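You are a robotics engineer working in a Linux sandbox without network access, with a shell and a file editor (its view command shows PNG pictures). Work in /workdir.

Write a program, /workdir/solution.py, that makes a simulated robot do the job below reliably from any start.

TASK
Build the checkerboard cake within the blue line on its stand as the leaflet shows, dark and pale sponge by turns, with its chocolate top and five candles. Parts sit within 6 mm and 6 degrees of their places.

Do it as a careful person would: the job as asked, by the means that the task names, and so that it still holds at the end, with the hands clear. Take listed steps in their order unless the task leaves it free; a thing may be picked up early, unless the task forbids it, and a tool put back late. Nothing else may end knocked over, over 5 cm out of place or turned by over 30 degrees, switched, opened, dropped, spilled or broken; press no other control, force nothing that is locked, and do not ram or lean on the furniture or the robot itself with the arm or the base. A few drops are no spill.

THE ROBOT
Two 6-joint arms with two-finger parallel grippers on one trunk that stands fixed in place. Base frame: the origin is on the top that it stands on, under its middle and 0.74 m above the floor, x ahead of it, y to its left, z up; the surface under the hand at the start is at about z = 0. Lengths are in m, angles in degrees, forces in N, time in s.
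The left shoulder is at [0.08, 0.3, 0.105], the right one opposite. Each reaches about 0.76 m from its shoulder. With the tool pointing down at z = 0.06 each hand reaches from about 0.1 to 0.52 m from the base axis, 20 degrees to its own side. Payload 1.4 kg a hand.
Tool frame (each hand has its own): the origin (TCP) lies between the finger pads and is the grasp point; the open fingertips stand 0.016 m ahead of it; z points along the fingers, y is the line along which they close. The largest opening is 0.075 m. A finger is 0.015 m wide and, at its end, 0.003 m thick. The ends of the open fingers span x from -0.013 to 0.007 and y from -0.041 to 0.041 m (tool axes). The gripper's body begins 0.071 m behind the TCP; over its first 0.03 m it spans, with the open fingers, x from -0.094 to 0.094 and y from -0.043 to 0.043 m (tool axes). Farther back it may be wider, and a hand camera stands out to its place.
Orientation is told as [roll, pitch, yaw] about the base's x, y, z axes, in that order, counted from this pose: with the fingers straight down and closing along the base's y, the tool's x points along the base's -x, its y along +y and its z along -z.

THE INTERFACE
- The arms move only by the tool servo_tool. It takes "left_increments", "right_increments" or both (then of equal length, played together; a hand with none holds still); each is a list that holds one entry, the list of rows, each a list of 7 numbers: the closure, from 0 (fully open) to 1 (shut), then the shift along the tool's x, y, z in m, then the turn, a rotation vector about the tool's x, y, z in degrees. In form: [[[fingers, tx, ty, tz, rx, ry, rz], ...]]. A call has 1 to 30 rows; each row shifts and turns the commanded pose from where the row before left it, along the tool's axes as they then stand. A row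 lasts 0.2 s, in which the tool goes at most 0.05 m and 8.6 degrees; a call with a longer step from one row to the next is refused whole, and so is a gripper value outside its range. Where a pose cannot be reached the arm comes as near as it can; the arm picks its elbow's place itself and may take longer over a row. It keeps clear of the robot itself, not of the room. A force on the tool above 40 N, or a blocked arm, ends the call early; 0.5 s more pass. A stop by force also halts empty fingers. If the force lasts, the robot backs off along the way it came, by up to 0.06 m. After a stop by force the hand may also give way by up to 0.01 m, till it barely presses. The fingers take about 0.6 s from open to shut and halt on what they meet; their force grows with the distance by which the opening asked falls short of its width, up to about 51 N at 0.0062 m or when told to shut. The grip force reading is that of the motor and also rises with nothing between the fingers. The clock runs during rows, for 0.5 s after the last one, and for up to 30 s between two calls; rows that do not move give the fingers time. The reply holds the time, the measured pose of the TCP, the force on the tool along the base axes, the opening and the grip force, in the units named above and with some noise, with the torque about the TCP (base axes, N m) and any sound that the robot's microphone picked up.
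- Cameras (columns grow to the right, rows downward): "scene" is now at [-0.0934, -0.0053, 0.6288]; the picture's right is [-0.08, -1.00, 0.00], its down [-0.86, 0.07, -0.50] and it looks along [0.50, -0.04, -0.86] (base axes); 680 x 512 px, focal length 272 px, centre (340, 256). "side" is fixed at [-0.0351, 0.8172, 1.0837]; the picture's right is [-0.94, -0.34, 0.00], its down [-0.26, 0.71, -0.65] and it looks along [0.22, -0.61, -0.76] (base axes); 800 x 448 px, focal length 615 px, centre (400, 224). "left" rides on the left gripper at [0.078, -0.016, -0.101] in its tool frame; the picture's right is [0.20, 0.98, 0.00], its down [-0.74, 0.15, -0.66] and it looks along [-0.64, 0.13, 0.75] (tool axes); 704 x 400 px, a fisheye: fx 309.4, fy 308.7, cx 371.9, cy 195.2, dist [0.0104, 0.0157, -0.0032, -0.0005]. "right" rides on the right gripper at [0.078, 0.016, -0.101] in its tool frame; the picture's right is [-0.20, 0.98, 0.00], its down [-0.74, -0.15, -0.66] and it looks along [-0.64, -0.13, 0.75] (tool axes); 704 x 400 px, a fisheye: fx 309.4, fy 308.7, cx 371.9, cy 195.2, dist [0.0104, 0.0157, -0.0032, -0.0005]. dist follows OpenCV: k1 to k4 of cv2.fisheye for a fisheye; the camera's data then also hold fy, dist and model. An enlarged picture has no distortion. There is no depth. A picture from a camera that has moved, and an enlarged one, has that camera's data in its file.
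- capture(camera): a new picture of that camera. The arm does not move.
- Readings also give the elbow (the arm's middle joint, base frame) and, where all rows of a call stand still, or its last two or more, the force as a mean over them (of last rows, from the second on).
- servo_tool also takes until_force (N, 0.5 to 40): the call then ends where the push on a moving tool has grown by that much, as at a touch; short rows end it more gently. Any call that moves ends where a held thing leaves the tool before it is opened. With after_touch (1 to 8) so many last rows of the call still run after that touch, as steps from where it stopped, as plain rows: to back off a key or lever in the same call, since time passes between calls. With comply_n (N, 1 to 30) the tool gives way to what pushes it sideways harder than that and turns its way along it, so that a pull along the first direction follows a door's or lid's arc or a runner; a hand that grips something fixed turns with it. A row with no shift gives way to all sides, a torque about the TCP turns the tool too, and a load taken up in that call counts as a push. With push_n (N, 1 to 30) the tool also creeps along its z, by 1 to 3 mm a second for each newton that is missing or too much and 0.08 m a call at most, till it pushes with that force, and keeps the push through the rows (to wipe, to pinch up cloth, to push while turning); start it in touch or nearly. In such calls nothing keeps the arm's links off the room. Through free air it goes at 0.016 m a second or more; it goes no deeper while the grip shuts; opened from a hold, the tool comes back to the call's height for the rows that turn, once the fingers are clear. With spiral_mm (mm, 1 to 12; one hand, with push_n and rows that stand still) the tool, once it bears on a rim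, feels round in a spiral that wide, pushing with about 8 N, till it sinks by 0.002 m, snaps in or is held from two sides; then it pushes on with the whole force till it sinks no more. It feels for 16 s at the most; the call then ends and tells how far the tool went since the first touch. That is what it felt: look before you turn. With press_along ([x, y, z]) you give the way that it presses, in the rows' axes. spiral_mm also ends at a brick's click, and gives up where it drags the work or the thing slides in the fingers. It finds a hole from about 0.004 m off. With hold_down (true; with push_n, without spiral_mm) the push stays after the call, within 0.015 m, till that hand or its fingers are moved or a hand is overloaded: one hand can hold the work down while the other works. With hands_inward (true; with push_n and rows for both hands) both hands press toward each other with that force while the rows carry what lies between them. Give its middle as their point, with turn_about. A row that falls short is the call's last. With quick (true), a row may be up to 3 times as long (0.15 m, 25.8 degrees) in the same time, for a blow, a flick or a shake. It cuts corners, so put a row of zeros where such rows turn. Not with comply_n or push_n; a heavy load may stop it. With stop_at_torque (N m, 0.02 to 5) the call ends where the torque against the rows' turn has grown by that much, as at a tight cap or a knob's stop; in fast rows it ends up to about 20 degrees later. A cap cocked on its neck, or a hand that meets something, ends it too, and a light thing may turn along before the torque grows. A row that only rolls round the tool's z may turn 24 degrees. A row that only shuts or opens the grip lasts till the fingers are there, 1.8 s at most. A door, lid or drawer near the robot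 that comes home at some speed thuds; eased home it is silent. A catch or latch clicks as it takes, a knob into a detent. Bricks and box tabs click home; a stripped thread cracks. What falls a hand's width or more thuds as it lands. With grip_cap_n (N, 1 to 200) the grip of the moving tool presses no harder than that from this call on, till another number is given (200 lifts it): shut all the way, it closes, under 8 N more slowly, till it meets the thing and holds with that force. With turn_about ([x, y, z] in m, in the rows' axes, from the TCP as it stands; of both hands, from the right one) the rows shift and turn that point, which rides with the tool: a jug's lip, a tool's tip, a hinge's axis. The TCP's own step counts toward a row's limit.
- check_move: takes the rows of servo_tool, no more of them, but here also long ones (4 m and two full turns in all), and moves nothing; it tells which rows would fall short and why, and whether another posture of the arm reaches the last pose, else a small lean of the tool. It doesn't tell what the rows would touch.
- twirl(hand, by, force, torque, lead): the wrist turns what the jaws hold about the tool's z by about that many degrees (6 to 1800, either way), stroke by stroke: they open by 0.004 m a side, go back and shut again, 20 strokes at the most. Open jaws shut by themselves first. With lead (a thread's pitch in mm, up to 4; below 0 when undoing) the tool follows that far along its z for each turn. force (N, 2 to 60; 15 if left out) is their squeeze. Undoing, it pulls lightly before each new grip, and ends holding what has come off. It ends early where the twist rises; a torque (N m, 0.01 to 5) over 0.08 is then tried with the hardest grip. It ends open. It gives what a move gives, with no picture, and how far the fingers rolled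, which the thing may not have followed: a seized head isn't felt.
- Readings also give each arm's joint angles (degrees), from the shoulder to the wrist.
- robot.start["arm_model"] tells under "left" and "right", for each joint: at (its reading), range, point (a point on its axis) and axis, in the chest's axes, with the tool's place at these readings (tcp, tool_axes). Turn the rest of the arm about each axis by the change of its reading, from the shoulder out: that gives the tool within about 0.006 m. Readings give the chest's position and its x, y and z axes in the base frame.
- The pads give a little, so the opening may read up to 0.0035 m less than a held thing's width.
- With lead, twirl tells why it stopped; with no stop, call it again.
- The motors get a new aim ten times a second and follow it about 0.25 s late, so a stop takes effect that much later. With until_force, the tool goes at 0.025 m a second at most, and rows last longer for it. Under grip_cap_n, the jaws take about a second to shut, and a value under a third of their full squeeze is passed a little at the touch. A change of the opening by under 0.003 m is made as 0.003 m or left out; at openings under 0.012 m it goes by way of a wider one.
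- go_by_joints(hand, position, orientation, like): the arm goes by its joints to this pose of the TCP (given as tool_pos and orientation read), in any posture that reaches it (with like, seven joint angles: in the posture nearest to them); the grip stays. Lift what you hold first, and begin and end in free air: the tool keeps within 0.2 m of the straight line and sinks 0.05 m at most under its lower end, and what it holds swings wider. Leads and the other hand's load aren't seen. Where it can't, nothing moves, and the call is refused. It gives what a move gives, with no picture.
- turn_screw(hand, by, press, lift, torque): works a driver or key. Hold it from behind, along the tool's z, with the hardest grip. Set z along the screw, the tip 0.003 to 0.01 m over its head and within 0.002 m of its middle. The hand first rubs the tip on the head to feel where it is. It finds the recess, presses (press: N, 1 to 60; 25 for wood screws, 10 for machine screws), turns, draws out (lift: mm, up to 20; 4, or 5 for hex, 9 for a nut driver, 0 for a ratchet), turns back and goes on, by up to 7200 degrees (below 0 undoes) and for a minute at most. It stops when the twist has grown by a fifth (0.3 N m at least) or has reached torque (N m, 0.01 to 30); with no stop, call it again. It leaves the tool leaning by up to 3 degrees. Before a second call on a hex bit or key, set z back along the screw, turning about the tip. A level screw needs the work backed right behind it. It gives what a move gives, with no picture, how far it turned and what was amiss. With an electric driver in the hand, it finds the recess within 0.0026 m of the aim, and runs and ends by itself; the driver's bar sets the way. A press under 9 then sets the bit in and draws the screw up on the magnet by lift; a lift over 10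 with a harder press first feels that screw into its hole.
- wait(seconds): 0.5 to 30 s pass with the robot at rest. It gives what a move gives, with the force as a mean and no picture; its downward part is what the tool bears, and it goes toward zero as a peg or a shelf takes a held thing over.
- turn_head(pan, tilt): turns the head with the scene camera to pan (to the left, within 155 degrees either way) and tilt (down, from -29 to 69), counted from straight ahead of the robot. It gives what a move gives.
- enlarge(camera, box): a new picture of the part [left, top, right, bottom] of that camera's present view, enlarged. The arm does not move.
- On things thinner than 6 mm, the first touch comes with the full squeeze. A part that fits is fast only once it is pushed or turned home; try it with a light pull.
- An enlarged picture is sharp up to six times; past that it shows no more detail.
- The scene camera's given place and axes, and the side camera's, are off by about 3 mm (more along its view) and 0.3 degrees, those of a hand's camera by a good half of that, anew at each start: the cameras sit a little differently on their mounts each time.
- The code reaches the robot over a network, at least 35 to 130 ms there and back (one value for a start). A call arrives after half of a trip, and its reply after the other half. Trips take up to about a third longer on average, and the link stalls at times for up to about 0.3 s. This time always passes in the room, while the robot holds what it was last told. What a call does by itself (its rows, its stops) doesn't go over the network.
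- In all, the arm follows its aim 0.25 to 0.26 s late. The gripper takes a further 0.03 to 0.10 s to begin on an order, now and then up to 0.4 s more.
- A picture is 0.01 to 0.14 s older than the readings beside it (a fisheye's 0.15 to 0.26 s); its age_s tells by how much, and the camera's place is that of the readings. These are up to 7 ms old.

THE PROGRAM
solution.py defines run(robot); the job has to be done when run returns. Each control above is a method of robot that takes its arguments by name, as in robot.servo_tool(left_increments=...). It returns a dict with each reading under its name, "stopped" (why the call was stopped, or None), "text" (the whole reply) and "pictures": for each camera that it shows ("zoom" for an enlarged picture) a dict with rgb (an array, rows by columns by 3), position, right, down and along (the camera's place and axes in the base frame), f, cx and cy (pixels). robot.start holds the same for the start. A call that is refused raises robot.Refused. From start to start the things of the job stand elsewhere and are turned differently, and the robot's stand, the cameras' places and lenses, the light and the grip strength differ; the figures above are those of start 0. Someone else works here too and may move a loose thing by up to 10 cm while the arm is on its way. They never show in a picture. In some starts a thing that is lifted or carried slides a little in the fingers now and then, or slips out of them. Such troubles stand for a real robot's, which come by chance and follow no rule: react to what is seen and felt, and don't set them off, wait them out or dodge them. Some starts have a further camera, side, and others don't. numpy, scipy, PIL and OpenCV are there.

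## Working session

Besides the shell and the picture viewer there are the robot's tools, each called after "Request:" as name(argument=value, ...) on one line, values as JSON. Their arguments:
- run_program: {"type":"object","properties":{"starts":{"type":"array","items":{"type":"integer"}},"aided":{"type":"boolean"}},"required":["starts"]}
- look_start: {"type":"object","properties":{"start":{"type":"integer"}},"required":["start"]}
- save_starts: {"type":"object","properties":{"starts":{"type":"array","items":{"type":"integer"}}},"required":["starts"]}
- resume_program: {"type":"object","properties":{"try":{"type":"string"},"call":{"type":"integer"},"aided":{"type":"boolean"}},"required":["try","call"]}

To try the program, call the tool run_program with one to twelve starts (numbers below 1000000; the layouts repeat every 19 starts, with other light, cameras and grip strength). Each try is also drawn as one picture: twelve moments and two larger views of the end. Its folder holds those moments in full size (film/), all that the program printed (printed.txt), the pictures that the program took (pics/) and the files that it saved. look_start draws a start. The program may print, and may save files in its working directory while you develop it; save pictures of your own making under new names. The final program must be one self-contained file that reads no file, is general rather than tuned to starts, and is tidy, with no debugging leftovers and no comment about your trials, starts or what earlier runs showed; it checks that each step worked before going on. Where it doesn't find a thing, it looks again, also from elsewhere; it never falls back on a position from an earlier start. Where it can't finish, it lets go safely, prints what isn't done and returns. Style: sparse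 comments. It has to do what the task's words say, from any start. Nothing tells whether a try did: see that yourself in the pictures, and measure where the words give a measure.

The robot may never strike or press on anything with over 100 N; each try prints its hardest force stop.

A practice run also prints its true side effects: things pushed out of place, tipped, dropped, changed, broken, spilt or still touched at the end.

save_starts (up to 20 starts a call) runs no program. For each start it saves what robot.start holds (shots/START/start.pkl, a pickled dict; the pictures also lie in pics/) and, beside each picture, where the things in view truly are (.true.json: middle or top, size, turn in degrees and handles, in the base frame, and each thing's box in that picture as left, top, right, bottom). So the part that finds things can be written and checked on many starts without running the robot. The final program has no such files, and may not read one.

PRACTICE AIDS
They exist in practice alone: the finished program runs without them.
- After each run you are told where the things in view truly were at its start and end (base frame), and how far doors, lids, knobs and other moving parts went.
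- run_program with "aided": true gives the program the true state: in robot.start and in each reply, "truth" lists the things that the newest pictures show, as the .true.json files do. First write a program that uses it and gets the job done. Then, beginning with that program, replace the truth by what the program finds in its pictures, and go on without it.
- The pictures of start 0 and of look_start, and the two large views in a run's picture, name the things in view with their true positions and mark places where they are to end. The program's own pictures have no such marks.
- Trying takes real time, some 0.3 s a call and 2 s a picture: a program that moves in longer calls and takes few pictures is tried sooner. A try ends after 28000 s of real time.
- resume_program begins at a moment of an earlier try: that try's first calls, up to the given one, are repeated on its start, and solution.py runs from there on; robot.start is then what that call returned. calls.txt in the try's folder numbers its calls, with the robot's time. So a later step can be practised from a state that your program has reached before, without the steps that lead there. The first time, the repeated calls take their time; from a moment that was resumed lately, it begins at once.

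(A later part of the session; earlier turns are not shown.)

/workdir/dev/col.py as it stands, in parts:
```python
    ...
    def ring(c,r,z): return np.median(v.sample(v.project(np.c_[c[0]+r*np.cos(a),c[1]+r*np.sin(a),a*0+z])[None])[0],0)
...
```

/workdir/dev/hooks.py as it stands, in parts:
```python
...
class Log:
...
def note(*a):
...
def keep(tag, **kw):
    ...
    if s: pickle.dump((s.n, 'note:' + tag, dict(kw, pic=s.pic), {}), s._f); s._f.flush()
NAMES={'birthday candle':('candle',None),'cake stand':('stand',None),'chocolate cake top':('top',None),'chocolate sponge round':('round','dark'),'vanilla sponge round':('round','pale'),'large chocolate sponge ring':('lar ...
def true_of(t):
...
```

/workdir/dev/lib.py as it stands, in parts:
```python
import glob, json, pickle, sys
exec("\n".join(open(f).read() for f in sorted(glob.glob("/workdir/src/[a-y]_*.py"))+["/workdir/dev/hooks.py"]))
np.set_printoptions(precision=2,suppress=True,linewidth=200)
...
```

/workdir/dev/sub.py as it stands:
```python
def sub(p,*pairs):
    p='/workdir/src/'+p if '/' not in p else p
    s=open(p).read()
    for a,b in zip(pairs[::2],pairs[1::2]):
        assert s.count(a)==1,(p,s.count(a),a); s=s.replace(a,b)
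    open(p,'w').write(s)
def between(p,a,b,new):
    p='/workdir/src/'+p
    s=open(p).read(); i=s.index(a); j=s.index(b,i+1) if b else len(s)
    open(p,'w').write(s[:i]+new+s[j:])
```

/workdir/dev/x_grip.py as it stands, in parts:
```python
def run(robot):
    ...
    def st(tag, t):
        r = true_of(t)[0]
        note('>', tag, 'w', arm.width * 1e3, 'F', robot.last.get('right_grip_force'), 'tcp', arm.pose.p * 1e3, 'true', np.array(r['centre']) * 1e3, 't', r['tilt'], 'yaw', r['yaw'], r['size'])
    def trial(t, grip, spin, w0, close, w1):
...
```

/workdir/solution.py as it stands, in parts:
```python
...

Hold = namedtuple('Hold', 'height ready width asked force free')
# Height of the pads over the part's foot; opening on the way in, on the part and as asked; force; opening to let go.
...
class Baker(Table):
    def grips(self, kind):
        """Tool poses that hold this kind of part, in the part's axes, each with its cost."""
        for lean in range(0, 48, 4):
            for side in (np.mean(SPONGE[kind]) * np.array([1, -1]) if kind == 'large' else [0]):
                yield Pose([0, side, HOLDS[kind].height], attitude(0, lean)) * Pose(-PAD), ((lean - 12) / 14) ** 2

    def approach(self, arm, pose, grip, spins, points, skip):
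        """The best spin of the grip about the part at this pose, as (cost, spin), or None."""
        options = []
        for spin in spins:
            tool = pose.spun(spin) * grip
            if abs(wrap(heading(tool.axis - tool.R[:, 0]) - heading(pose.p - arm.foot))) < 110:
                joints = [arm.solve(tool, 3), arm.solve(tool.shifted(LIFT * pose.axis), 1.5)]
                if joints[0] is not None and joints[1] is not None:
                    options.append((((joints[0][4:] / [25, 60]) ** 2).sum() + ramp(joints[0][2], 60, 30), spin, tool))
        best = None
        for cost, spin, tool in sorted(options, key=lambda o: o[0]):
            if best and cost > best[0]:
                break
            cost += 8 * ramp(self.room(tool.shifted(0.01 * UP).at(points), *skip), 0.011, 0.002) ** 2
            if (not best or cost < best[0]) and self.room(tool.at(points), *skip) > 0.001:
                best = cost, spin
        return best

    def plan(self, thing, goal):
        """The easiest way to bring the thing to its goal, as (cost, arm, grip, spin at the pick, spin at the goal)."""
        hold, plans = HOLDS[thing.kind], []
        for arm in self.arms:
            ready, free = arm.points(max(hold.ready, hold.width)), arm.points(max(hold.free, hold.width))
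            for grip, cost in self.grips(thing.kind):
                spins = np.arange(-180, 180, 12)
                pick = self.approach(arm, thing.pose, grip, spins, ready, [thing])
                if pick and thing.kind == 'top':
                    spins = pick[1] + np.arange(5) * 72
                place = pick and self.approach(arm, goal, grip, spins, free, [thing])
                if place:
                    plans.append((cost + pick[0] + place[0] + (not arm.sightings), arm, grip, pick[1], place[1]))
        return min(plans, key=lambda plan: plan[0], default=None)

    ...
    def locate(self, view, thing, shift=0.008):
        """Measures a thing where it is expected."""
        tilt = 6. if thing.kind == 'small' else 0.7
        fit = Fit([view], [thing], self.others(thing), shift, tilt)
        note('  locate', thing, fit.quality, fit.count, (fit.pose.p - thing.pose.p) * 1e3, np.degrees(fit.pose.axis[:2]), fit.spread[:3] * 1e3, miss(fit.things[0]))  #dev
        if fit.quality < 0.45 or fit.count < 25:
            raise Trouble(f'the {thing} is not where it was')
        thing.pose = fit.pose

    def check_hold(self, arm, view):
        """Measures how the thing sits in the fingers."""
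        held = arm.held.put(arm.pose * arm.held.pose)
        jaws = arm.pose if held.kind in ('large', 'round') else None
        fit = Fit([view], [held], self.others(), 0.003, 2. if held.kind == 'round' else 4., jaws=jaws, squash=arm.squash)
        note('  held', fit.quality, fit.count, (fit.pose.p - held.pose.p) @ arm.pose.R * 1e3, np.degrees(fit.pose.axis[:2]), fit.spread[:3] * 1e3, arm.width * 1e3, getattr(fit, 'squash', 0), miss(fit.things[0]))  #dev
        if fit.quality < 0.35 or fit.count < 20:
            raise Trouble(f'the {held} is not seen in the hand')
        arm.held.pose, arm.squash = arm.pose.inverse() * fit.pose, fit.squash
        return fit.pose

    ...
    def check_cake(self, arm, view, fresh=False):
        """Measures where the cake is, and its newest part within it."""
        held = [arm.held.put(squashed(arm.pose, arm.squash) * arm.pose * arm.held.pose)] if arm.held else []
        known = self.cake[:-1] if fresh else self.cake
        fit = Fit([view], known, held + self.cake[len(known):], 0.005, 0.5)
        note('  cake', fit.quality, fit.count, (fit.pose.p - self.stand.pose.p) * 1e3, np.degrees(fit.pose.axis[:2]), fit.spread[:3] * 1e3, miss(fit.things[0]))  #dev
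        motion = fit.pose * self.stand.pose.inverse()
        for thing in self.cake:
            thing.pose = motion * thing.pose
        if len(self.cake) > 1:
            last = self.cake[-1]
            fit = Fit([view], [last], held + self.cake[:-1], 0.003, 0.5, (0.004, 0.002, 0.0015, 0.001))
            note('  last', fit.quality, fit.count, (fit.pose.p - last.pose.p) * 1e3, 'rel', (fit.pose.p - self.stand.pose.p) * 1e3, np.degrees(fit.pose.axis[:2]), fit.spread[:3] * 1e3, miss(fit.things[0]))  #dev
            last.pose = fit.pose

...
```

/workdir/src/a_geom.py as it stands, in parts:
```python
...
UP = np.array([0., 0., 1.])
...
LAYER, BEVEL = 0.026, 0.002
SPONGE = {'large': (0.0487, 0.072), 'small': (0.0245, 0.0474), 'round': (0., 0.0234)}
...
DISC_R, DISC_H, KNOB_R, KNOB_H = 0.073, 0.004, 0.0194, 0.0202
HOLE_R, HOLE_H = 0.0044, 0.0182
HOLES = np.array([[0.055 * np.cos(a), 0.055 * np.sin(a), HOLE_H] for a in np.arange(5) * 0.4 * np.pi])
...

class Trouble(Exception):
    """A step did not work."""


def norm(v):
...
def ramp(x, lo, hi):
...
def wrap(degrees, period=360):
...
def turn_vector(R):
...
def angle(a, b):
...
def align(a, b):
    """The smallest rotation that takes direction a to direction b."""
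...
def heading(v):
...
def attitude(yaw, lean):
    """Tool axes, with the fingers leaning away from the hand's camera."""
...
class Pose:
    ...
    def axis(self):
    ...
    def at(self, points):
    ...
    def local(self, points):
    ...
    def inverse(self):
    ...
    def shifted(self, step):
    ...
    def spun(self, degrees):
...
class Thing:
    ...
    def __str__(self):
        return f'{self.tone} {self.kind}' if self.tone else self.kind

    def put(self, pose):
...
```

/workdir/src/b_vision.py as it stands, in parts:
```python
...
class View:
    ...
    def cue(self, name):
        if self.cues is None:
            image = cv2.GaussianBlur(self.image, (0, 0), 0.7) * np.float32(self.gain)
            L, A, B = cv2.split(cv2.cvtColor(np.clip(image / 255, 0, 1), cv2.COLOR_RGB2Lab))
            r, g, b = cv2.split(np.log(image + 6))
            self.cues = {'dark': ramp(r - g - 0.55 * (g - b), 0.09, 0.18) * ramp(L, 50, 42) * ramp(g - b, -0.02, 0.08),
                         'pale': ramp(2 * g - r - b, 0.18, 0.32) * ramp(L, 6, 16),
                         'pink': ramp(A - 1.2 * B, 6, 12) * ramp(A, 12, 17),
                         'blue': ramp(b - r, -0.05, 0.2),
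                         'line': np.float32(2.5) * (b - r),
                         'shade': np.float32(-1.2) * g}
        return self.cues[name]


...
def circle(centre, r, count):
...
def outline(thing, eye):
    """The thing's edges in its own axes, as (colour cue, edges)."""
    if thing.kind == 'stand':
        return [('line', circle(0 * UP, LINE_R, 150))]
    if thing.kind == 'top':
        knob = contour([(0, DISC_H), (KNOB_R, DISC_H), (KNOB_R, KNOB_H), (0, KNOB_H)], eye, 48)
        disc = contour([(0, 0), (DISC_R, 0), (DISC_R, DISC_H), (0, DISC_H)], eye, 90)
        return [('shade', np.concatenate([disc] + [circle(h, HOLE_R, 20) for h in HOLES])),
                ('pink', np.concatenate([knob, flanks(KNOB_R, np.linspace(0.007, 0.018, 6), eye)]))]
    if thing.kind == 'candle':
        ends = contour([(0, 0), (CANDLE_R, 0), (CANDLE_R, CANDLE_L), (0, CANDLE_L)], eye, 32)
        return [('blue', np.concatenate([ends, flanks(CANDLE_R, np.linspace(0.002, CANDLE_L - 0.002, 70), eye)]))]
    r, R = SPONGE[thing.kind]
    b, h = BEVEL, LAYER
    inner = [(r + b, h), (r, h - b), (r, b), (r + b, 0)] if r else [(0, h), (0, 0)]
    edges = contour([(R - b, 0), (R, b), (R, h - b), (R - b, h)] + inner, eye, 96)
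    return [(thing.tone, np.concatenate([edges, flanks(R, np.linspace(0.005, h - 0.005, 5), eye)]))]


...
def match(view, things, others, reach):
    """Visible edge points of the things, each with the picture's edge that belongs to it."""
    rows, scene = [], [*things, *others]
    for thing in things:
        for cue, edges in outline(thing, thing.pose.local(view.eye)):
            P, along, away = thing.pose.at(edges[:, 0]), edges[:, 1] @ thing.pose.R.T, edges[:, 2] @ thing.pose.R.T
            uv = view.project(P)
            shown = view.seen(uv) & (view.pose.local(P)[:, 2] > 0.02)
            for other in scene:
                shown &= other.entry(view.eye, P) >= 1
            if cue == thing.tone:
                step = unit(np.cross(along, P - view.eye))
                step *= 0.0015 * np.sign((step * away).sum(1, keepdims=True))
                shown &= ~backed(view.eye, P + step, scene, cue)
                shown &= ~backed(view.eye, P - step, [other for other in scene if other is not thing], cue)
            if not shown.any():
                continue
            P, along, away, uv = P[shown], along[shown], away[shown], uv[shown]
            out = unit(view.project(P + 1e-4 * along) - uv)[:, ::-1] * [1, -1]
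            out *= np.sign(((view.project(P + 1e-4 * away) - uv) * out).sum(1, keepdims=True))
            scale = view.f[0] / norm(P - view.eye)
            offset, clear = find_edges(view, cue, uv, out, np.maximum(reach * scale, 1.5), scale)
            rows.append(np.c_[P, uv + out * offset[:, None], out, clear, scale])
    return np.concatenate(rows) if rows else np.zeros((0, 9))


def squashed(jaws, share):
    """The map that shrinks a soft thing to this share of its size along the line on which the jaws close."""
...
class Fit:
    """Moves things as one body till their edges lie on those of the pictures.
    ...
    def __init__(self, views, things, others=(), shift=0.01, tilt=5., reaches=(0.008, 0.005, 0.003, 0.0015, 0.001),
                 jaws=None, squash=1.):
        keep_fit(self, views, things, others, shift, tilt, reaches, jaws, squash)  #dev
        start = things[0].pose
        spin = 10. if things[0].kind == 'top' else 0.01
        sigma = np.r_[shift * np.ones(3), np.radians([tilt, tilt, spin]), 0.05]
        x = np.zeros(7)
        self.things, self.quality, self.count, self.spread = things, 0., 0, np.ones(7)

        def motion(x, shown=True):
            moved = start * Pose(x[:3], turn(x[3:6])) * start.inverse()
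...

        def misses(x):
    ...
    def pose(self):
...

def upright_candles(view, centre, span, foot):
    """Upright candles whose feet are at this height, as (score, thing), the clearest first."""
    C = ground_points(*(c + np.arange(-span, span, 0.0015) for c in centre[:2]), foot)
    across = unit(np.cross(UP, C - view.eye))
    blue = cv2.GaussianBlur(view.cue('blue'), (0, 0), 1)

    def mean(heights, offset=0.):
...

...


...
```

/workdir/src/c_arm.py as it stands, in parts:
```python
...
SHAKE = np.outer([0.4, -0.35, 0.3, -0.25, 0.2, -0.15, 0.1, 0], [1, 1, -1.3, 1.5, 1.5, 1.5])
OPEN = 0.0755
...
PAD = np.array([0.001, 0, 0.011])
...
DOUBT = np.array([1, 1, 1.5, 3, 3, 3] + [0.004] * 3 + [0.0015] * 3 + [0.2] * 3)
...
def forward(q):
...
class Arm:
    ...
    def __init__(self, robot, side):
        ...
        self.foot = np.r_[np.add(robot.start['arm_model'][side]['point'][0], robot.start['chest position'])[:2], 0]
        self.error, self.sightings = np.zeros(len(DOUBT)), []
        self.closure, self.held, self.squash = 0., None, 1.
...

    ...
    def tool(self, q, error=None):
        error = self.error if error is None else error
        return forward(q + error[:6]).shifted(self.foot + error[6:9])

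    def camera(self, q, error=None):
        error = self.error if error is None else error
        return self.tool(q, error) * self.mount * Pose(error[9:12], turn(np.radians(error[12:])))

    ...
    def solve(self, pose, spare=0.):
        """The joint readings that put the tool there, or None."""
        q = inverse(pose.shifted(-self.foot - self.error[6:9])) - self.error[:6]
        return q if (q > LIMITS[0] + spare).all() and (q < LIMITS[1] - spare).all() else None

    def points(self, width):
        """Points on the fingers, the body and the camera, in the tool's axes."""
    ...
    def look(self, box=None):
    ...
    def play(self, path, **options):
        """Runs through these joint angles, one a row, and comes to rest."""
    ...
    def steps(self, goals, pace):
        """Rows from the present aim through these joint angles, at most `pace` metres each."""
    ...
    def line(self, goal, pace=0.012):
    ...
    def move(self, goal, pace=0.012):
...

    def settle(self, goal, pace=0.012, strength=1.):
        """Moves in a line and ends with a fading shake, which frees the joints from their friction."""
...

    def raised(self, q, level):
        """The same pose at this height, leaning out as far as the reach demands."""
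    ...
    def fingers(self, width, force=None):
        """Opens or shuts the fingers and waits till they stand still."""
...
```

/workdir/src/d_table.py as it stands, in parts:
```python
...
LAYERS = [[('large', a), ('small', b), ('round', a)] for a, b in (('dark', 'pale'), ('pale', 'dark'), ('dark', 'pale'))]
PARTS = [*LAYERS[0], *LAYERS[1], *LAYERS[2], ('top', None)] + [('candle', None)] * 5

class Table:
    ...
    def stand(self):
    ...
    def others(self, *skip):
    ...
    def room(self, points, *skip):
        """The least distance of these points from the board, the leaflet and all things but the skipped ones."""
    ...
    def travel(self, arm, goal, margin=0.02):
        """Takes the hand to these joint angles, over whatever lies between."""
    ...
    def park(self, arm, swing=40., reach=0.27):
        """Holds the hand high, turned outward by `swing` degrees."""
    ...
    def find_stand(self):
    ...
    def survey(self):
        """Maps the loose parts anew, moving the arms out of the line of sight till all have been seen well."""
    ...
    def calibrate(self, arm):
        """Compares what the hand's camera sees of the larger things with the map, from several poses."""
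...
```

```bash
cd /workdir/dev && cat > /tmp/e2.py <<'EOF'
import sys; sys.path.insert(0,'/workdir/dev')
from sub import *
sub('a_geom.py',"return f'{self.tone} {self.kind}' if self.tone else self.kind","return f'{self.tone} {NOUNS.get(self.kind, self.kind)}' if self.tone else self.kind",
"\n\nclass Trouble","NOUNS = {'large': 'large ring', 'small': 'small ring'}\n\n\nclass Trouble")
sub('b_vision.py',"""        return [('shade', np.concatenate([disc] + [circle(h, HOLE_R, 20) for h in HOLES])),
""","""        return [('glaze', disc), ('hole', np.concatenate([circle(h, HOLE_R, 20) for h in HOLES])),
""","""                         'shade': np.float32(-1.2) * g}""","""                         'glaze': np.float32(-1.2) * g,
                         'hole': np.float32(-1.2) * g}""",
"            if cue == thing.tone:","            if cue in ('dark', 'pale', 'glaze'):",
"P + step, scene, cue)","P + step, scene, thing.tone)","is not thing], cue)","is not thing], thing.tone)",
"return found[0]" if 0 else "\n\n\n\n\ndef upright","\n\n\ndef upright",
"self.things, self.quality, self.count, self.spread = things, 0., 0, np.ones(7)","self.things, self.squash, self.quality, self.count, self.spread = things, squash, 0., 0, np.ones(7)")
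sub('d_table.py',"('top', None)]","('top', 'dark')]")
sub('/workdir/dev/hooks.py',"('top',None)","('top','dark')")
sub('/workdir/dev/lib.py',"('top',None)","('top','dark')")
sub('c_arm.py',"self.error, self.sightings = np.zeros(len(DOUBT)), []","self.error, self.skew, self.sightings = np.zeros(len(DOUBT)), np.zeros(3), []",
"        return forward(q + error[:6]).shifted(self.foot + error[6:9])","        return forward(q + error[:6]).shifted(self.foot + error[6:9]) * Pose(self.skew)",
"return self.tool(q, error) * self.mount * Pose(","return self.tool(q, error) * self.mount.shifted(-self.skew) * Pose(",
"q = inverse(pose.shifted(-self.foot - self.error[6:9]))","q = inverse(pose.shifted(-self.foot - self.error[6:9]) * Pose(-self.skew))")
between('c_arm.py','    def settle(','    def raised(','''    def settle(self, goal, within=0.001, pace=0.012, strength=1., tries=4):
        """Moves in a line and ends with a fading shake, which frees the joints from their friction."""
        for _ in range(tries):
            path = self.line(goal, pace)
            self.play([*path, *(path[-1] + strength * SHAKE)])
            miss = norm((self.pose.p - goal.p) * [1, 1, 0.4])
            note('    off', (self.pose.p - goal.p) * 1e3, self.q - self.aim, self.slack)  #dev
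            if tries > 1:
                self.slack = np.clip(self.slack + (0.4 if miss < 0.0015 else 0.6) * (self.q - self.aim), -1.5, 1.5)
            if miss < within:
                break

''')
EOF
python3 /tmp/e2.py
cat > ../src/e_baker.py <<'EOF'
# ---------------------------------------------------------------- the job

Hold = namedtuple('Hold', 'height ready width asked force free')
# Height of the pads over the part's foot; opening on the way in, on the part and as asked; force; opening to let go.
# Large rings are taken by the wall, small ones from inside, and rounds by their upper half, which stays above the ring.
HOLDS = {'large': Hold(0.0085, 0.043, 0.0233, 0., 6., 0.033), 'small': Hold(0.0105, 0.012, 0.030, 0.035, 200., 0.018),
         'round': Hold(0.0195, 0.066, 0.0468, 0., 4., 0.053), 'top': Hold(0.0125, 0.058, 0.0388, 0., 7., 0.048),
         'candle': Hold(0.05, 0.03, 0.0078, 0., 7., 0.02)}
# Heights over a part's place: where it is lined up, then the stops on its way down. It is let go at the last.
STOPS = {'large': (0.008, 0.), 'small': (0.033, 0.018, 0.001), 'round': (0.033, 0.015), 'top': (0.008, 0.),
         'candle': (0.02, 0.008, 0.002)}
LIFT = 0.04


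class Baker(Table):
    def grips(self, kind):
        """Tool poses that hold this kind of part, in the part's axes, each with its cost."""
        for lean in range(0, 48, 4):
            for side in (np.mean(SPONGE[kind]) * np.array([1, -1]) if kind == 'large' else [0]):
                yield Pose([0, side, HOLDS[kind].height], attitude(0, lean)) * Pose(-PAD), ((lean - 12) / 14) ** 2

    def approach(self, arm, pose, grip, spins, points, skip):
        """The best spin of the grip about the part at this pose, as (cost, spin), or None."""
        options = []
        for spin in spins:
            tool = pose.spun(spin) * grip
            if abs(wrap(heading(tool.axis - tool.R[:, 0]) - heading(pose.p - arm.foot))) < 110:
                joints = [arm.solve(tool, 3), arm.solve(tool.shifted(LIFT * pose.axis), 1.5)]
                if joints[0] is not None and joints[1] is not None:
                    options.append((((joints[0][4:] / [25, 60]) ** 2).sum() + ramp(joints[0][2], 60, 30), spin, tool))
        best = None
        for cost, spin, tool in sorted(options, key=lambda o: o[0]):
            if best and cost > best[0]:
                break
            cost += 8 * ramp(self.room(tool.shifted(0.01 * UP).at(points), *skip), 0.011, 0.002) ** 2
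            if (not best or cost < best[0]) and self.room(tool.at(points), *skip) > 0.001:
                best = cost, spin
        return best

    def plan(self, thing, goal):
        """The easiest way to bring the thing to its goal, as (cost, arm, grip, spin at the pick, spin at the goal)."""
        hold, plans = HOLDS[thing.kind], []
        for arm in self.arms:
            ready, free = arm.points(max(hold.ready, hold.width)), arm.points(max(hold.free, hold.width))
            for grip, cost in self.grips(thing.kind):
                spins = np.arange(-180, 180, 12)
                pick = self.approach(arm, thing.pose, grip, spins, ready, [thing])
                if pick and thing.kind == 'top':
                    spins = pick[1] + np.arange(5) * 72
                place = pick and self.approach(arm, goal, grip, spins, free, [thing])
                if place:
                    plans.append((cost + pick[0] + place[0] + (not arm.sightings), arm, grip, pick[1], place[1]))
        return min(plans, key=lambda plan: plan[0], default=None)

    def use(self, arm):
        for other in self.arms:
            if other is not arm:
                self.park(other)
        if not arm.sightings:
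            self.calibrate(arm)

    def locate(self, view, thing, first=False):
        """Measures a thing where it is expected."""
        guess, shift, least = thing, 0.008, 0.45
        if thing.kind == 'candle':
            near = upright_candles(view, thing.pose.p, 0.02, thing.pose.p[2]) if first else []
            guess, shift, least = near[0][1] if near else thing, np.array([0.008, 0.008, 0.002]), 0.2
        fit = Fit([view], [guess], self.others(thing), shift, 6. if thing.kind == 'small' else 0.7)
        note('  locate', thing, fit.quality, fit.count, (fit.pose.p - thing.pose.p) * 1e3, np.degrees(fit.pose.axis[:2]), fit.spread[:3] * 1e3, miss(fit.things[0]))  #dev
        if fit.quality < least or fit.count < 25:
            raise Trouble(f'the {thing} is not where it was')
        thing.pose = fit.pose

    def check_hold(self, arm, view):
        """Measures how the thing sits in the fingers."""
        held = arm.held.put(arm.pose * arm.held.pose)
        jaws = arm.pose if held.kind in ('large', 'round') else None
        fit = Fit([view], [held], self.others(), 0.002, 2. if held.kind in ('round', 'candle') else 4., jaws=jaws, squash=arm.squash)
        note('  held', fit.quality, fit.count, (fit.pose.p - held.pose.p) @ arm.pose.R * 1e3, np.degrees(fit.pose.axis[:2]), fit.spread[:3] * 1e3, arm.width * 1e3, fit.squash, miss(fit.things[0]))  #dev
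        if fit.quality < (0.2 if held.kind == 'candle' else 0.35) or fit.count < 15:
            raise Trouble(f'the {held} is not seen in the hand')
        arm.held.pose, arm.squash = arm.pose.inverse() * fit.pose, fit.squash
        return fit.pose

    def pick(self, arm, thing, grip, spin):
        hold = HOLDS[thing.kind]
        arm.closure = 1 - hold.ready / OPEN
        self.travel(arm, arm.solve((thing.pose.spun(spin) * grip).shifted(LIFT * thing.pose.axis), -2))
        for height in (0.026, 0):
            self.locate(arm.look(), thing, height > 0)
            arm.settle((thing.pose.spun(spin) * grip).shifted(height * thing.pose.axis), 0.0012 + height / 20)
        self.locate(arm.look(), thing)
        arm.fingers(hold.asked, hold.force)
        note('  gripped', arm.width * 1e3, Log.me.last[arm.side + '_grip_force'])  #dev
        self.loose.remove(thing)
        arm.held = thing.put(arm.pose.inverse() * thing.pose)
        arm.squash = min(arm.width / hold.width, 0.92) if thing.kind in ('large', 'round') else 1.
        arm.move(arm.tool(arm.aim).shifted(0.03 * thing.pose.axis))
        self.check_hold(arm, arm.look())
        # The jaws centre what they hold, which shows where they are as the camera sees them.
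        skew = 0.7 * np.clip(arm.held.pose.at(hold.height * UP) - grip.local(hold.height * UP), -0.003, 0.003) * [0, 1, 0]
        arm.skew, arm.held.pose = arm.skew + skew, arm.held.pose.shifted(-skew)
        note('  skew', arm.skew * 1e3)  #dev

    def goal(self):
        """Where the next part belongs."""
        index = len(self.cake) - 1
        kind = PARTS[index][0]
        if kind == 'candle':
            holes = self.cake[10].pose.at(HOLES - HOLE_DEPTH * UP)
            free = [p for p in holes if all(norm((p - candle.pose.p)[:2]) > 0.02 for candle in self.cake[11:])]
            foot = min((arm.foot for arm in self.arms), key=lambda foot: norm(foot - self.stand.pose.p))
            return Pose(max(free, key=lambda p: norm(p - foot) - norm(p - self.hole)), self.stand.pose.R)
        if kind in ('small', 'round'):
            return Pose(self.cake[-1].pose.p, self.stand.pose.R)
        return self.stand.pose * Pose(index // 3 * LAYER * UP)

    def check_cake(self, arm, view, fresh=False):
        """Measures where the cake is, and its newest part within it."""
        held = [arm.held.put(squashed(arm.pose, arm.squash) * arm.pose * arm.held.pose)] if arm.held else []
        known = self.cake[:-1] if fresh else self.cake
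        level = Pose(self.stand.pose.p) * self.stand.pose.inverse()
        fit = Fit([view], [thing.put(level * thing.pose) for thing in known], held + self.cake[len(known):], 0.005, 0.7)
        note('  cake', fit.quality, fit.count, (fit.pose.p - self.stand.pose.p) * 1e3, np.degrees(fit.pose.axis[:2]), fit.spread[:3] * 1e3, miss(fit.things[0]))  #dev
        motion = fit.pose * self.stand.pose.inverse()
        for thing in self.cake:
            thing.pose = motion * thing.pose
        for last in self.cake[1:][9:10] + self.cake[11:][-1:] * fresh or self.cake[1:][-1:]:
            fit = Fit([view], [last], held + self.others(last), 0.003, 3. if fresh else 0.5, (0.006, 0.004, 0.002, 0.0015, 0.001))
            note('  last', fit.quality, fit.count, (fit.pose.p - last.pose.p) * 1e3, 'rel', self.stand.pose.local(fit.pose.p) * 1e3, np.degrees(fit.pose.axis[:2]), fit.spread[:3] * 1e3, miss(fit.things[0]))  #dev
            last.pose = fit.pose

    def measure(self, arm):
        """The poses of the held part and of its place, from one picture."""
        view = arm.look()
        held = self.check_hold(arm, view)
        self.check_cake(arm, view)
        return held, self.goal().shifted(self.offset)

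    def line_up(self, arm, hover):
        kind = arm.held.kind
        within = 0.0005 if kind == 'candle' else 0.0008
        for attempt in range(6):
            held, goal = self.measure(arm)
            error = goal.local(held.p) - hover * UP
            R = goal.spun(72 * round(heading(held.R[:, 0]) / 72)).R if kind == 'top' else align(held.axis, goal.axis) @ held.R
            askew = np.degrees(norm(turn_vector(held.R.T @ R)))
            note(' error', error * 1e3, askew)  #dev
            if norm(error[:2]) < within * (1 + attempt / 8) and abs(error[2]) < 0.003 and askew < 1.5:
                return held, goal
            arm.settle(Pose(goal.at(hover * UP), R) * arm.held.pose.inverse(), 0.8 * within)
        raise Trouble(f'the {arm.held} cannot be lined up')

    def place(self, arm, grip, spin):
        kind = arm.held.kind
        hover, *stops = STOPS[kind]
        self.travel(arm, arm.solve((self.goal().spun(spin) * grip).shifted((hover + 0.01) * UP), -2))
        for _ in range(3):
            held, goal = self.line_up(arm, hover)
            for height in stops:
                arm.settle(arm.tool(arm.aim).shifted((height - goal.local(held.p)[2]) * goal.axis), pace=0.003, strength=0.3, tries=1)
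                held, goal = self.measure(arm)
                note(' down', (goal.local(held.p) - height * UP) * 1e3, angle(held.axis, goal.axis))  #dev
                if goal.local(held.p)[2] > height + 0.004 or angle(held.axis, goal.axis) > 6:
                    break
            else:
                break
            arm.move(arm.tool(arm.aim).shifted((hover + 0.004 - height) * UP))
        else:
            raise Trouble(f'the {arm.held} does not go down into its place')
        arm.fingers(HOLDS[kind].free)
        self.cake.append(arm.held.put(Pose(goal.at(goal.local(held.p) * [1, 1, 0]), align(held.axis, goal.axis) @ held.R)))
        arm.held = None
        arm.move(arm.tool(arm.aim).shifted(0.035 * UP))
        self.check_cake(arm, arm.look(), True)

    def add(self, offset=0 * UP):
        self.offset = offset
        kind, tone = PARTS[len(self.cake) - 1]
        self.hole = self.stand.pose.p
        goal = self.goal().shifted(STOPS[kind][-1] * UP)
        self.hole = goal.p
        plans = [(self.plan(thing, goal), thing) for thing in self.loose if (thing.kind, thing.tone) == (kind, tone)]
        (cost, arm, grip, spin, end), thing = min((p for p in plans if p[0]), key=lambda p: p[0][0])
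        note('PLAN', thing, arm.side, cost, 'lean', angle(grip.axis, -UP), grip.p * 1e3, spin, end)  #dev
        self.use(arm)
        self.pick(arm, thing, grip, spin)
        self.place(arm, grip, end)
EOF
sed -i 's/^HOLE_R, HOLE_H = 0.0044, 0.0182/HOLE_R, HOLE_H, HOLE_DEPTH = 0.0044, 0.0182, 0.014/' ../src/a_geom.py
cat >> hooks.py <<'EOF'
def freeze(b):
    def conv(o):
        if isinstance(o, (Pose, Thing, Arm)): return {'__c': type(o).__name__, **{k: conv(v) for k, v in vars(o).items() if k != 'robot'}}
        if isinstance(o, (list, tuple)): return type(o)(conv(v) for v in o)
        if isinstance(o, dict): return {k: conv(v) for k, v in o.items() if k != 'rgb'}
        return o
    keep('state', state={k: conv(v) for k, v in vars(b).items() if k != 'robot'})
def thaw(state, robot):
    def conv(o):
        if isinstance(o, dict) and '__c' in o:
            x = object.__new__(globals()[o['__c']]); vars(x).update({k: conv(v) for k, v in o.items() if k != '__c'})
            if o['__c'] == 'Arm': x.robot = robot
            return x
        if isinstance(o, (list, tuple)): return type(o)(conv(v) for v in o)
        if isinstance(o, dict): return {k: conv(v) for k, v in o.items()}
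        return o
    b = object.__new__(Baker); vars(b).update(conv(state)); b.robot = robot
    return b
EOF
cat > x_layer.py <<'EOF'
def run(robot):
    robot = Log(robot)
    b = Baker(robot)
    b.find_stand(); b.survey()
    test = b.stand.pose.p[1] < -.15
    offs = {2: [0, 2, 0], 3: [2, 0, 0], 5: [-3, 0, 0], 6: [0, -3, 0], 8: [0, 4, 0], 9: [-4, 0, 0]}
    bad = 0
    while len(b.cake) < 16 and bad < 4:
        freeze(b)
        try: b.add(np.array(offs.get(len(b.cake), [0, 0, 0])) * 1e-3 * test)
        except Trouble as e:
            note('TROUBLE', e); print(e); bad += 1
            if any(a.held for a in b.arms): return
            for a in b.arms: a.play(a.steps([a.raised(a.aim, .2)], .02))
            b.survey()
    for a in b.arms: b.park(a)
EOF
cd .. && python3 build.py x_layer
```

```text
x_layer 1102 lines
```

Request:
run_program(starts=[0,4,5,17], aided=true)

```text
start 0: the program crashed; ended at 223 s after 119 calls; force stops 0; side effects: none; picture: runs/013_start0/film.png
truly, at the start (base frame, m): cake stand middle [0.417, -0.07, 0.034], turned -90.0 degrees; chocolate sponge round middle [0.312, -0.23, 0.027], turned -90.0 degrees; small vanilla sponge ring middle [0.241, -0.476, 0.027], turned 3.0 degrees; large chocolate sponge ring middle [0.454, 0.29, 0.027], turned -90.0 degrees; vanilla sponge round middle [0.397, -0.253, 0.027], turned 139.0 degrees; small chocolate sponge ring middle [0.22, -0.331, 0.027], turned 63.0 degrees; large vanilla sponge ring middle [0.29, 0.29, 0.027], turned -90.0 degrees; chocolate sponge round middle [0.479, -0.214, 0.027], turned 159.0 degrees; small vanilla sponge ring middle [0.292, 0.13, 0.027], turned -90.0 degrees; large chocolate sponge ring middle [0.452, 0.125, 0.027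], turned -90.0 degrees; chocolate cake top middle [0.442, -0.4, 0.026], turned -90.0 degrees; birthday candle middle [0.244, 0.01, 0.054], turned -90.0 degrees; birthday candle middle [0.244, -0.035, 0.054], turned -90.0 degrees; birthday candle middle [0.244, -0.08, 0.054], turned -90.0 degrees; birthday candle middle [0.244, -0.125, 0.054], turned -90.0 degrees; birthday candle middle [0.244, -0.17, 0.054], turned -90.0 degrees
truly, at the end (base frame, m): cake stand middle [0.417, -0.07, 0.034], turned -90.0 degrees; chocolate sponge round middle [0.312, -0.23, 0.027], turned -90.0 degrees; small vanilla sponge ring middle [0.241, -0.476, 0.027], turned 3.0 degrees; large chocolate sponge ring middle [0.417, -0.07, 0.067], turned -128.0 degrees; vanilla sponge round middle [0.397, -0.253, 0.027], turned 139.0 degrees; small chocolate sponge ring middle [0.22, -0.331, 0.027], turned 63.0 degrees; large vanilla sponge ring middle [0.29, 0.29, 0.027], turned -90.0 degrees; chocolate sponge round middle [0.415, -0.071, 0.067], turned -178.0 degrees; small vanilla sponge ring middle [0.415, -0.07, 0.067], turned -102.0 degrees; large chocolate sponge ring middle [0.452, 0.125, 0.027], turned -90.0 degrees; chocolate cake top middle [0.442, -0.4, 0.026], turned -90.0 degrees; birthday candle middle [0.244, 0.01, 0.054], turned -90.0 degrees; birthday candle middle [0.244, -0.035, 0.054], turned -90.0 degrees; birthday candle middle [0.244, -0.08, 0.054], turned -90.0 degrees; birthday candle middle [0.244, -0.125, 0.054], turned -90.0 degrees; birthday candle middle [0.244, -0.17, 0.054], turned -90.0 degrees
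Traceback (most recent call last):
  File "solution.py", line 1096, in run
    try: b.add(np.array(offs.get(len(b.cake), [0, 0, 0])) * 1e-3 * test)
         ~~~~~^^^^^^^^^^^^^^^^^^^^^^^^^^^^^^^^^^^^^^^^^^^^^^^^^^^^^^^^^^
  File "solution.py", line 1015, in add
    (cost, arm, grip, spin, end), thing = min((p for p in plans if p[0]), key=lambda p: p[0][0])
                                          ~~~^^^^^^^^^^^^^^^^^^^^^^^^^^^^^^^^^^^^^^^^^^^^^^^^^^^
ValueError: min() iterable argument is empty

start 4: the program crashed; ended at 215 s after 117 calls; force stops 0; side effects: none; picture: runs/013_start4/film.png
truly, at the start (base frame, m): cake stand middle [0.417, -0.07, 0.034], turned -90.0 degrees; chocolate sponge round middle [0.312, -0.23, 0.027], turned -90.0 degrees; small vanilla sponge ring middle [0.237, -0.458, 0.027], turned 94.0 degrees; large chocolate sponge ring middle [0.454, 0.29, 0.027], turned -90.0 degrees; vanilla sponge round middle [0.409, -0.287, 0.027], turned 93.0 degrees; small chocolate sponge ring middle [0.203, -0.331, 0.025], turned 67.0 degrees; large vanilla sponge ring middle [0.29, 0.29, 0.027], turned -90.0 degrees; chocolate sponge round middle [0.489, -0.249, 0.027], turned 76.0 degrees; small vanilla sponge ring middle [0.292, 0.13, 0.027], turned -90.0 degrees; large chocolate sponge ring middle [0.452, 0.125, 0.027], turned -90.0 degrees; chocolate cake top middle [0.442, -0.4, 0.026], turned -90.0 degrees; birthday candle middle [0.244, 0.01, 0.054], turned -90.0 degrees; birthday candle middle [0.244, -0.035, 0.054], turned -90.0 degrees; birthday candle middle [0.244, -0.08, 0.054], turned -90.0 degrees; birthday candle middle [0.244, -0.125, 0.054], turned -90.0 degrees; birthday candle middle [0.244, -0.17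, 0.054], turned -90.0 degrees
truly, at the end (base frame, m): cake stand middle [0.417, -0.07, 0.034], turned -90.0 degrees; chocolate sponge round middle [0.416, -0.072, 0.067], turned -66.0 degrees; small vanilla sponge ring middle [0.237, -0.458, 0.027], turned 94.0 degrees; large chocolate sponge ring middle [0.454, 0.29, 0.027], turned -90.0 degrees; vanilla sponge round middle [0.409, -0.287, 0.027], turned 93.0 degrees; small chocolate sponge ring middle [0.203, -0.331, 0.025], turned 67.0 degrees; large vanilla sponge ring middle [0.29, 0.29, 0.027], turned -90.0 degrees; chocolate sponge round middle [0.489, -0.249, 0.027], turned 76.0 degrees; small vanilla sponge ring middle [0.417, -0.073, 0.067], turned -104.0 degrees; large chocolate sponge ring middle [0.417, -0.07, 0.067], turned -126.0 degrees; chocolate cake top middle [0.442, -0.4, 0.026], turned -90.0 degrees; birthday candle middle [0.244, 0.01, 0.054], turned -90.0 degrees; birthday candle middle [0.244, -0.035, 0.054], turned -90.0 degrees; birthday candle middle [0.244, -0.08, 0.054], turned -90.0 degrees; birthday candle middle [0.244, -0.125, 0.054], turned -90.0 degrees; birthday candle middle [0.244, -0.17, 0.054], turned -90.0 degrees
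Traceback (most recent call last):
  File "solution.py", line 1096, in run
    try: b.add(np.array(offs.get(len(b.cake), [0, 0, 0])) * 1e-3 * test)
         ~~~~~^^^^^^^^^^^^^^^^^^^^^^^^^^^^^^^^^^^^^^^^^^^^^^^^^^^^^^^^^^
  File "solution.py", line 1015, in add
    (cost, arm, grip, spin, end), thing = min((p for p in plans if p[0]), key=lambda p: p[0][0])
                                          ~~~^^^^^^^^^^^^^^^^^^^^^^^^^^^^^^^^^^^^^^^^^^^^^^^^^^^
ValueError: min() iterable argument is empty

start 5: the program crashed; ended at 267 s after 141 calls; force stops 0; side effects: none; picture: runs/013_start5/film.png
truly, at the start (base frame, m): cake stand middle [0.417, -0.27, 0.034], turned -90.0 degrees; chocolate sponge round middle [0.312, -0.43, 0.027], turned -90.0 degrees; small vanilla sponge ring middle [0.254, -0.676, 0.027], turned -161.0 degrees; large chocolate sponge ring middle [0.454, 0.09, 0.027], turned -90.0 degrees; vanilla sponge round middle [0.397, -0.43, 0.027], turned -90.0 degrees; small chocolate sponge ring middle [0.164, -0.53, 0.013], turned 160.0 degrees; large vanilla sponge ring middle [0.29, 0.09, 0.027], turned -90.0 degrees; chocolate sponge round middle [0.482, -0.43, 0.027], turned -90.0 degrees; small vanilla sponge ring middle [0.292, -0.07, 0.027], turned -90.0 degrees; large chocolate sponge ring middle [0.452, -0.075, 0.027], turned -90.0 degrees; chocolate cake top middle [0.442, -0.6, 0.026], turned -90.0 degrees; birthday candle middle [0.244, -0.19, 0.054], turned -90.0 degrees; birthday candle middle [0.244, -0.235, 0.054], turned -90.0 degrees; birthday candle middle [0.244, -0.28, 0.054], turned -90.0 degrees; birthday candle middle [0.244, -0.325, 0.054], turned -90.0 degrees; birthday candle middle [0.244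, -0.37, 0.054], turned -90.0 degrees
truly, at the end (base frame, m): cake stand middle [0.417, -0.27, 0.034], turned -90.0 degrees; chocolate sponge round middle [0.415, -0.269, 0.067], turned -66.0 degrees; small vanilla sponge ring middle [0.416, -0.269, 0.067], turned -101.0 degrees; large chocolate sponge ring middle [0.454, 0.09, 0.027], turned -90.0 degrees; vanilla sponge round middle [0.397, -0.43, 0.027], turned -90.0 degrees; small chocolate sponge ring middle [0.164, -0.53, 0.013], turned 160.0 degrees; large vanilla sponge ring middle [0.42, -0.271, 0.093], turned -138.0 degrees; chocolate sponge round middle [0.482, -0.43, 0.027], turned -90.0 degrees; small vanilla sponge ring middle [0.292, -0.07, 0.027], turned -90.0 degrees; large chocolate sponge ring middle [0.417, -0.27, 0.067], turned -112.0 degrees; chocolate cake top middle [0.442, -0.6, 0.026], turned -90.0 degrees; birthday candle middle [0.244, -0.19, 0.054], turned -90.0 degrees; birthday candle middle [0.244, -0.235, 0.054], turned -90.0 degrees; birthday candle middle [0.244, -0.28, 0.054], turned -90.0 degrees; birthday candle middle [0.244, -0.325, 0.054], turned -90.0 degrees; birthday candle middle [0.244, -0.37, 0.054], turned -90.0 degrees
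Traceback (most recent call last):
  File "solution.py", line 1096, in run
    try: b.add(np.array(offs.get(len(b.cake), [0, 0, 0])) * 1e-3 * test)
         ~~~~~^^^^^^^^^^^^^^^^^^^^^^^^^^^^^^^^^^^^^^^^^^^^^^^^^^^^^^^^^^
  File "solution.py", line 1015, in add
    (cost, arm, grip, spin, end), thing = min((p for p in plans if p[0]), key=lambda p: p[0][0])
                                          ~~~^^^^^^^^^^^^^^^^^^^^^^^^^^^^^^^^^^^^^^^^^^^^^^^^^^^
ValueError: min() iterable argument is empty

start 17: the program crashed; ended at 256 s after 140 calls; force stops 0; side effects: none; picture: runs/013_start17/film.png
truly, at the start (base frame, m): cake stand middle [0.417, -0.27, 0.034], turned -90.0 degrees; chocolate sponge round middle [0.312, -0.43, 0.027], turned -90.0 degrees; small vanilla sponge ring middle [0.146, -0.483, 0.013], turned -25.0 degrees; large chocolate sponge ring middle [0.454, 0.09, 0.027], turned -90.0 degrees; vanilla sponge round middle [0.394, -0.413, 0.027], turned -113.0 degrees; small chocolate sponge ring middle [0.173, -0.635, 0.021], turned -131.0 degrees; large vanilla sponge ring middle [0.29, 0.09, 0.027], turned -90.0 degrees; chocolate sponge round middle [0.482, -0.43, 0.027], turned -90.0 degrees; small vanilla sponge ring middle [0.292, -0.07, 0.027], turned -90.0 degrees; large chocolate sponge ring middle [0.452, -0.075, 0.027], turned -90.0 degrees; chocolate cake top middle [0.442, -0.6, 0.026], turned -90.0 degrees; birthday candle middle [0.244, -0.19, 0.054], turned -90.0 degrees; birthday candle middle [0.244, -0.235, 0.054], turned -90.0 degrees; birthday candle middle [0.244, -0.28, 0.054], turned -90.0 degrees; birthday candle middle [0.244, -0.325, 0.054], turned -90.0 degrees; birthday candle middle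 [0.244, -0.37, 0.054], turned -90.0 degrees
truly, at the end (base frame, m): cake stand middle [0.417, -0.27, 0.034], turned -90.0 degrees; chocolate sponge round middle [0.312, -0.43, 0.027], turned -90.0 degrees; small vanilla sponge ring middle [0.146, -0.483, 0.013], turned -25.0 degrees; large chocolate sponge ring middle [0.454, 0.09, 0.027], turned -90.0 degrees; vanilla sponge round middle [0.394, -0.413, 0.027], turned -113.0 degrees; small chocolate sponge ring middle [0.173, -0.635, 0.021], turned -131.0 degrees; large vanilla sponge ring middle [0.418, -0.27, 0.093], turned -151.0 degrees; chocolate sponge round middle [0.417, -0.27, 0.067], turned -66.0 degrees; small vanilla sponge ring middle [0.417, -0.269, 0.067], turned -126.0 degrees; large chocolate sponge ring middle [0.417, -0.27, 0.067], turned -111.0 degrees; chocolate cake top middle [0.442, -0.6, 0.026], turned -90.0 degrees; birthday candle middle [0.244, -0.19, 0.054], turned -90.0 degrees; birthday candle middle [0.244, -0.235, 0.054], turned -90.0 degrees; birthday candle middle [0.244, -0.28, 0.054], turned -90.0 degrees; birthday candle middle [0.244, -0.325, 0.054], turned -90.0 degrees; birthday candle middle [0.244, -0.37, 0.054], turned -90.0 degrees
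Traceback (most recent call last):
  File "solution.py", line 1096, in run
    try: b.add(np.array(offs.get(len(b.cake), [0, 0, 0])) * 1e-3 * test)
         ~~~~~^^^^^^^^^^^^^^^^^^^^^^^^^^^^^^^^^^^^^^^^^^^^^^^^^^^^^^^^^^
  File "solution.py", line 1015, in add
    (cost, arm, grip, spin, end), thing = min((p for p in plans if p[0]), key=lambda p: p[0][0])
                                          ~~~^^^^^^^^^^^^^^^^^^^^^^^^^^^^^^^^^^^^^^^^^^^^^^^^^^^
ValueError: min() iterable argument is empty
```

```bash
cd /workdir; cat > dev/brief.sh <<'EOF'
#!/bin/bash
# brief.sh RUN : plans, last line-up error, landings, result
for d in /workdir/runs/$1*; do echo "== $d"; awk '/ error /{e=$0; n++; next} / down /{ if(n) print e " (" n ")"; n=0; print; w=1; next} w&&/ last /{l=$0; next} /PLAN|TROUBLE|TEXT/{ if(l) print l; l=""; w=0; if(n) print e " (" n ")"; n=0; print} END{print l}' $d/notes.txt | sed -E 's/ +/ /g; s/\[ /[/g' | cut -c1-${2:-170}; done
EOF
dev/brief.sh 013_start5; dev/brief.sh 013_start17;  dev/brief.sh 013_start4
```

```text
== /workdir/runs/013_start5
c14 p9 PLAN dark large ring right 1.0 lean 12.0 [-1.3 60.4 19.5] 36 12
c49 p23 error [-0.8 -0.6 -0.5] 0.21 (4)
c51 p24 down [-0. -0.3 1.2] 0.42
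c54 p25 last 0.95 156.0 [-0.2 0.3 -0.1] rel [-0.3 -0.1 -0.1] [0.4 0.5] [0.1 0.1 0.2] | true [417. -270. 67.] t0 miss [0.7 5. 1.1]
c54 p25 PLAN pale small ring right 0.01 lean 12.0 [-1.3 0. 21.5] -60 0
c77 p32 error [-0.2 0.4 -1.3] 0.13 (3)
c79 p33 down [-0.3 -0.4 4.6] 0.57
c84 p35 error [-0.5 0.1 0.2] 0.09 (2)
c86 p36 down [-0.5 -1.1 2.5] 0.23
c88 p37 down [-0.8 -1.1 0.4] 0.55
c91 p38 last 0.89 108.54 [-0.3 0. 0.7] rel [-1.6 0.9 0.7] [0.4 0.1] [0.1 0.2 0.2] | true [416. -269. 67.] t0 miss [0.4 5.7 1.9]
c91 p38 PLAN dark round right 0.01 lean 12.0 [-1.3 0. 30.5] -24 0
c108 p44 error [-0.5 0.5 -0.1] 0.4 (2)
c110 p45 down [-1.3 -0.5 0.4] 1.14
c113 p46 last 0.9 53.78 [-3.6 1.1 4.4] rel [-4.5 1.4 5. ] [0.5 0.1] [0.6 0.5 0.7] | true [415. -269. 67.] t0 miss [-2.3 6.5 6. ]
c113 p46 PLAN pale large ring right 0.01 lean 12.0 [-1.3 -60.4 19.5] 48 0
c136 p54 error [-0.1 0.2 -1.4] 0.88 (4)
c138 p55 down [0.1 0.1 3.3] 1.61
c141 p56 last 0.88 112.86 [0.5 0. 1.1] rel [0.6 0.1 27.1] [0.4 -0.1] [0.2 0.2 0.2] | true [420. -271. 93.] t0 miss [0.2 5.8 0.9]
== /workdir/runs/013_start17
c14 p9 PLAN dark large ring right 1.0 lean 12.0 [-1.3 60.4 19.5] 36 12
c48 p22 error [-0.8 -0.1 -0.4] 0.12 (3)
c50 p23 down [-0.8 -0.6 1.5] 0.38
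c53 p24 last 0.93 156.71 [0.6 0.4 0.2] rel [-0.3 -0.2 0.2] [0.3 0.4] [0.1 0.1 0.2] | true [417. -270. 67.] t0 miss [2.4 0.5 0.2]
c53 p24 PLAN pale small ring right 0.01 lean 12.0 [-1.3 0. 21.5] 36 0
c73 p31 error [-0.1 -0.2 -1.1] 0.45 (3)
c75 p32 down [0.3 -0.4 4.6] 1.09
c83 p35 error [-0.2 0.3 -0. ] 0.24 (3)
c85 p36 down [0.1 -0.6 4.2] 1.08
c87 p37 error [0.1 -0.7 2.5] 0.17 (1)
c89 p38 down [-0.7 -0.9 2.8] 0.15
c91 p39 down [-0.8 -1. 1. ] 0.46
c94 p40 last 0.91 117.19 [-0.1 0. 0.6] rel [-1.3 0.9 0.9] [0.3 -0.2] [0.2 0.1 0.2] | true [417. -269. 67.] t0 miss [1.4 0.6 1.5]
c94 p40 PLAN dark round right 0.0 lean 12.0 [-1.3 0. 30.5] -24 0
c113 p47 error [-0.3 -0.8 0.8] 0.47 (3)
c115 p48 down [0. -1. -0.4] 0.62
c118 p49 last 0.96 58.35 [-4.7 1.4 4. ] rel [-4. 1.1 4.8] [1. -0.1] [0.6 0.4 0.7] | true [417. -270. 67.] t0 miss [-1.2 2. 5.2]
c118 p49 PLAN pale large ring right 0.01 lean 12.0 [-1.3 -60.4 19.5] 48 -12
c135 p56 error [0.1 0.5 -0.2] 0.19 (3)
c137 p57 down [-0.2 0.7 2.5] 1.27
c140 p58 last 0.92 116.35 [0.5 -0.2 0.5] rel [0.3 0.5 26.5] [0.3 -0. ] [0.2 0.2 0.2] | true [418. -270. 93.] t0 miss [3.1 1. 0.4]
== /workdir/runs/013_start4
c17 p10 PLAN dark large ring left 1.59 lean 20.0 [-2.8 -60.4 19.2] -36 -72
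c49 p23 error [0. -0.5 -0.2] 0.55 (3)
c51 p24 down [0.1 0.4 1.1] 0.37
c54 p25 last 0.96 163.66 [-0.1 -0.3 0.4] rel [0. 0. 0.4] [0.1 0.7] [0.2 0.1 0.1] | true [417. -70. 67.] t0 miss [-3.2 -6.8 2.4]
c54 p25 PLAN pale small ring left 0.81 lean 24.0 [-3.6 0. 21. ] -36 -48
c73 p32 error [-0.3 0.1 -0. ] 0.09 (3)
c75 p33 down [-0.2 0.1 -2.7] 0.39
c77 p34 down [-0. -0. 1.] 0.22
c80 p35 last 0.89 115.62 [-0. 0.1 1. ] rel [0.1 0. 1.4] [-0. 0.6] [0.3 0.2 0.2] | true [418. -71. 67.] t0 miss [-3.6 -5.6 3.3]
c80 p35 PLAN dark round right 1.01 lean 12.0 [-1.3 0. 30.5] 12 36
c112 p48 error [-0.9 0.1 1.5] 0.79 (3)
c114 p49 down [0.3 -0.2 -1.3] 0.54
c117 p50 last 0.7 42.41 [-1.6 -0.8 3.1] rel [-2.5 -2.5 4.1] [0.2 0.8] [1.2 0.4 1.2] | true [416. -72. 67.] t0 miss [-2.3 -5.1 4.1]
```

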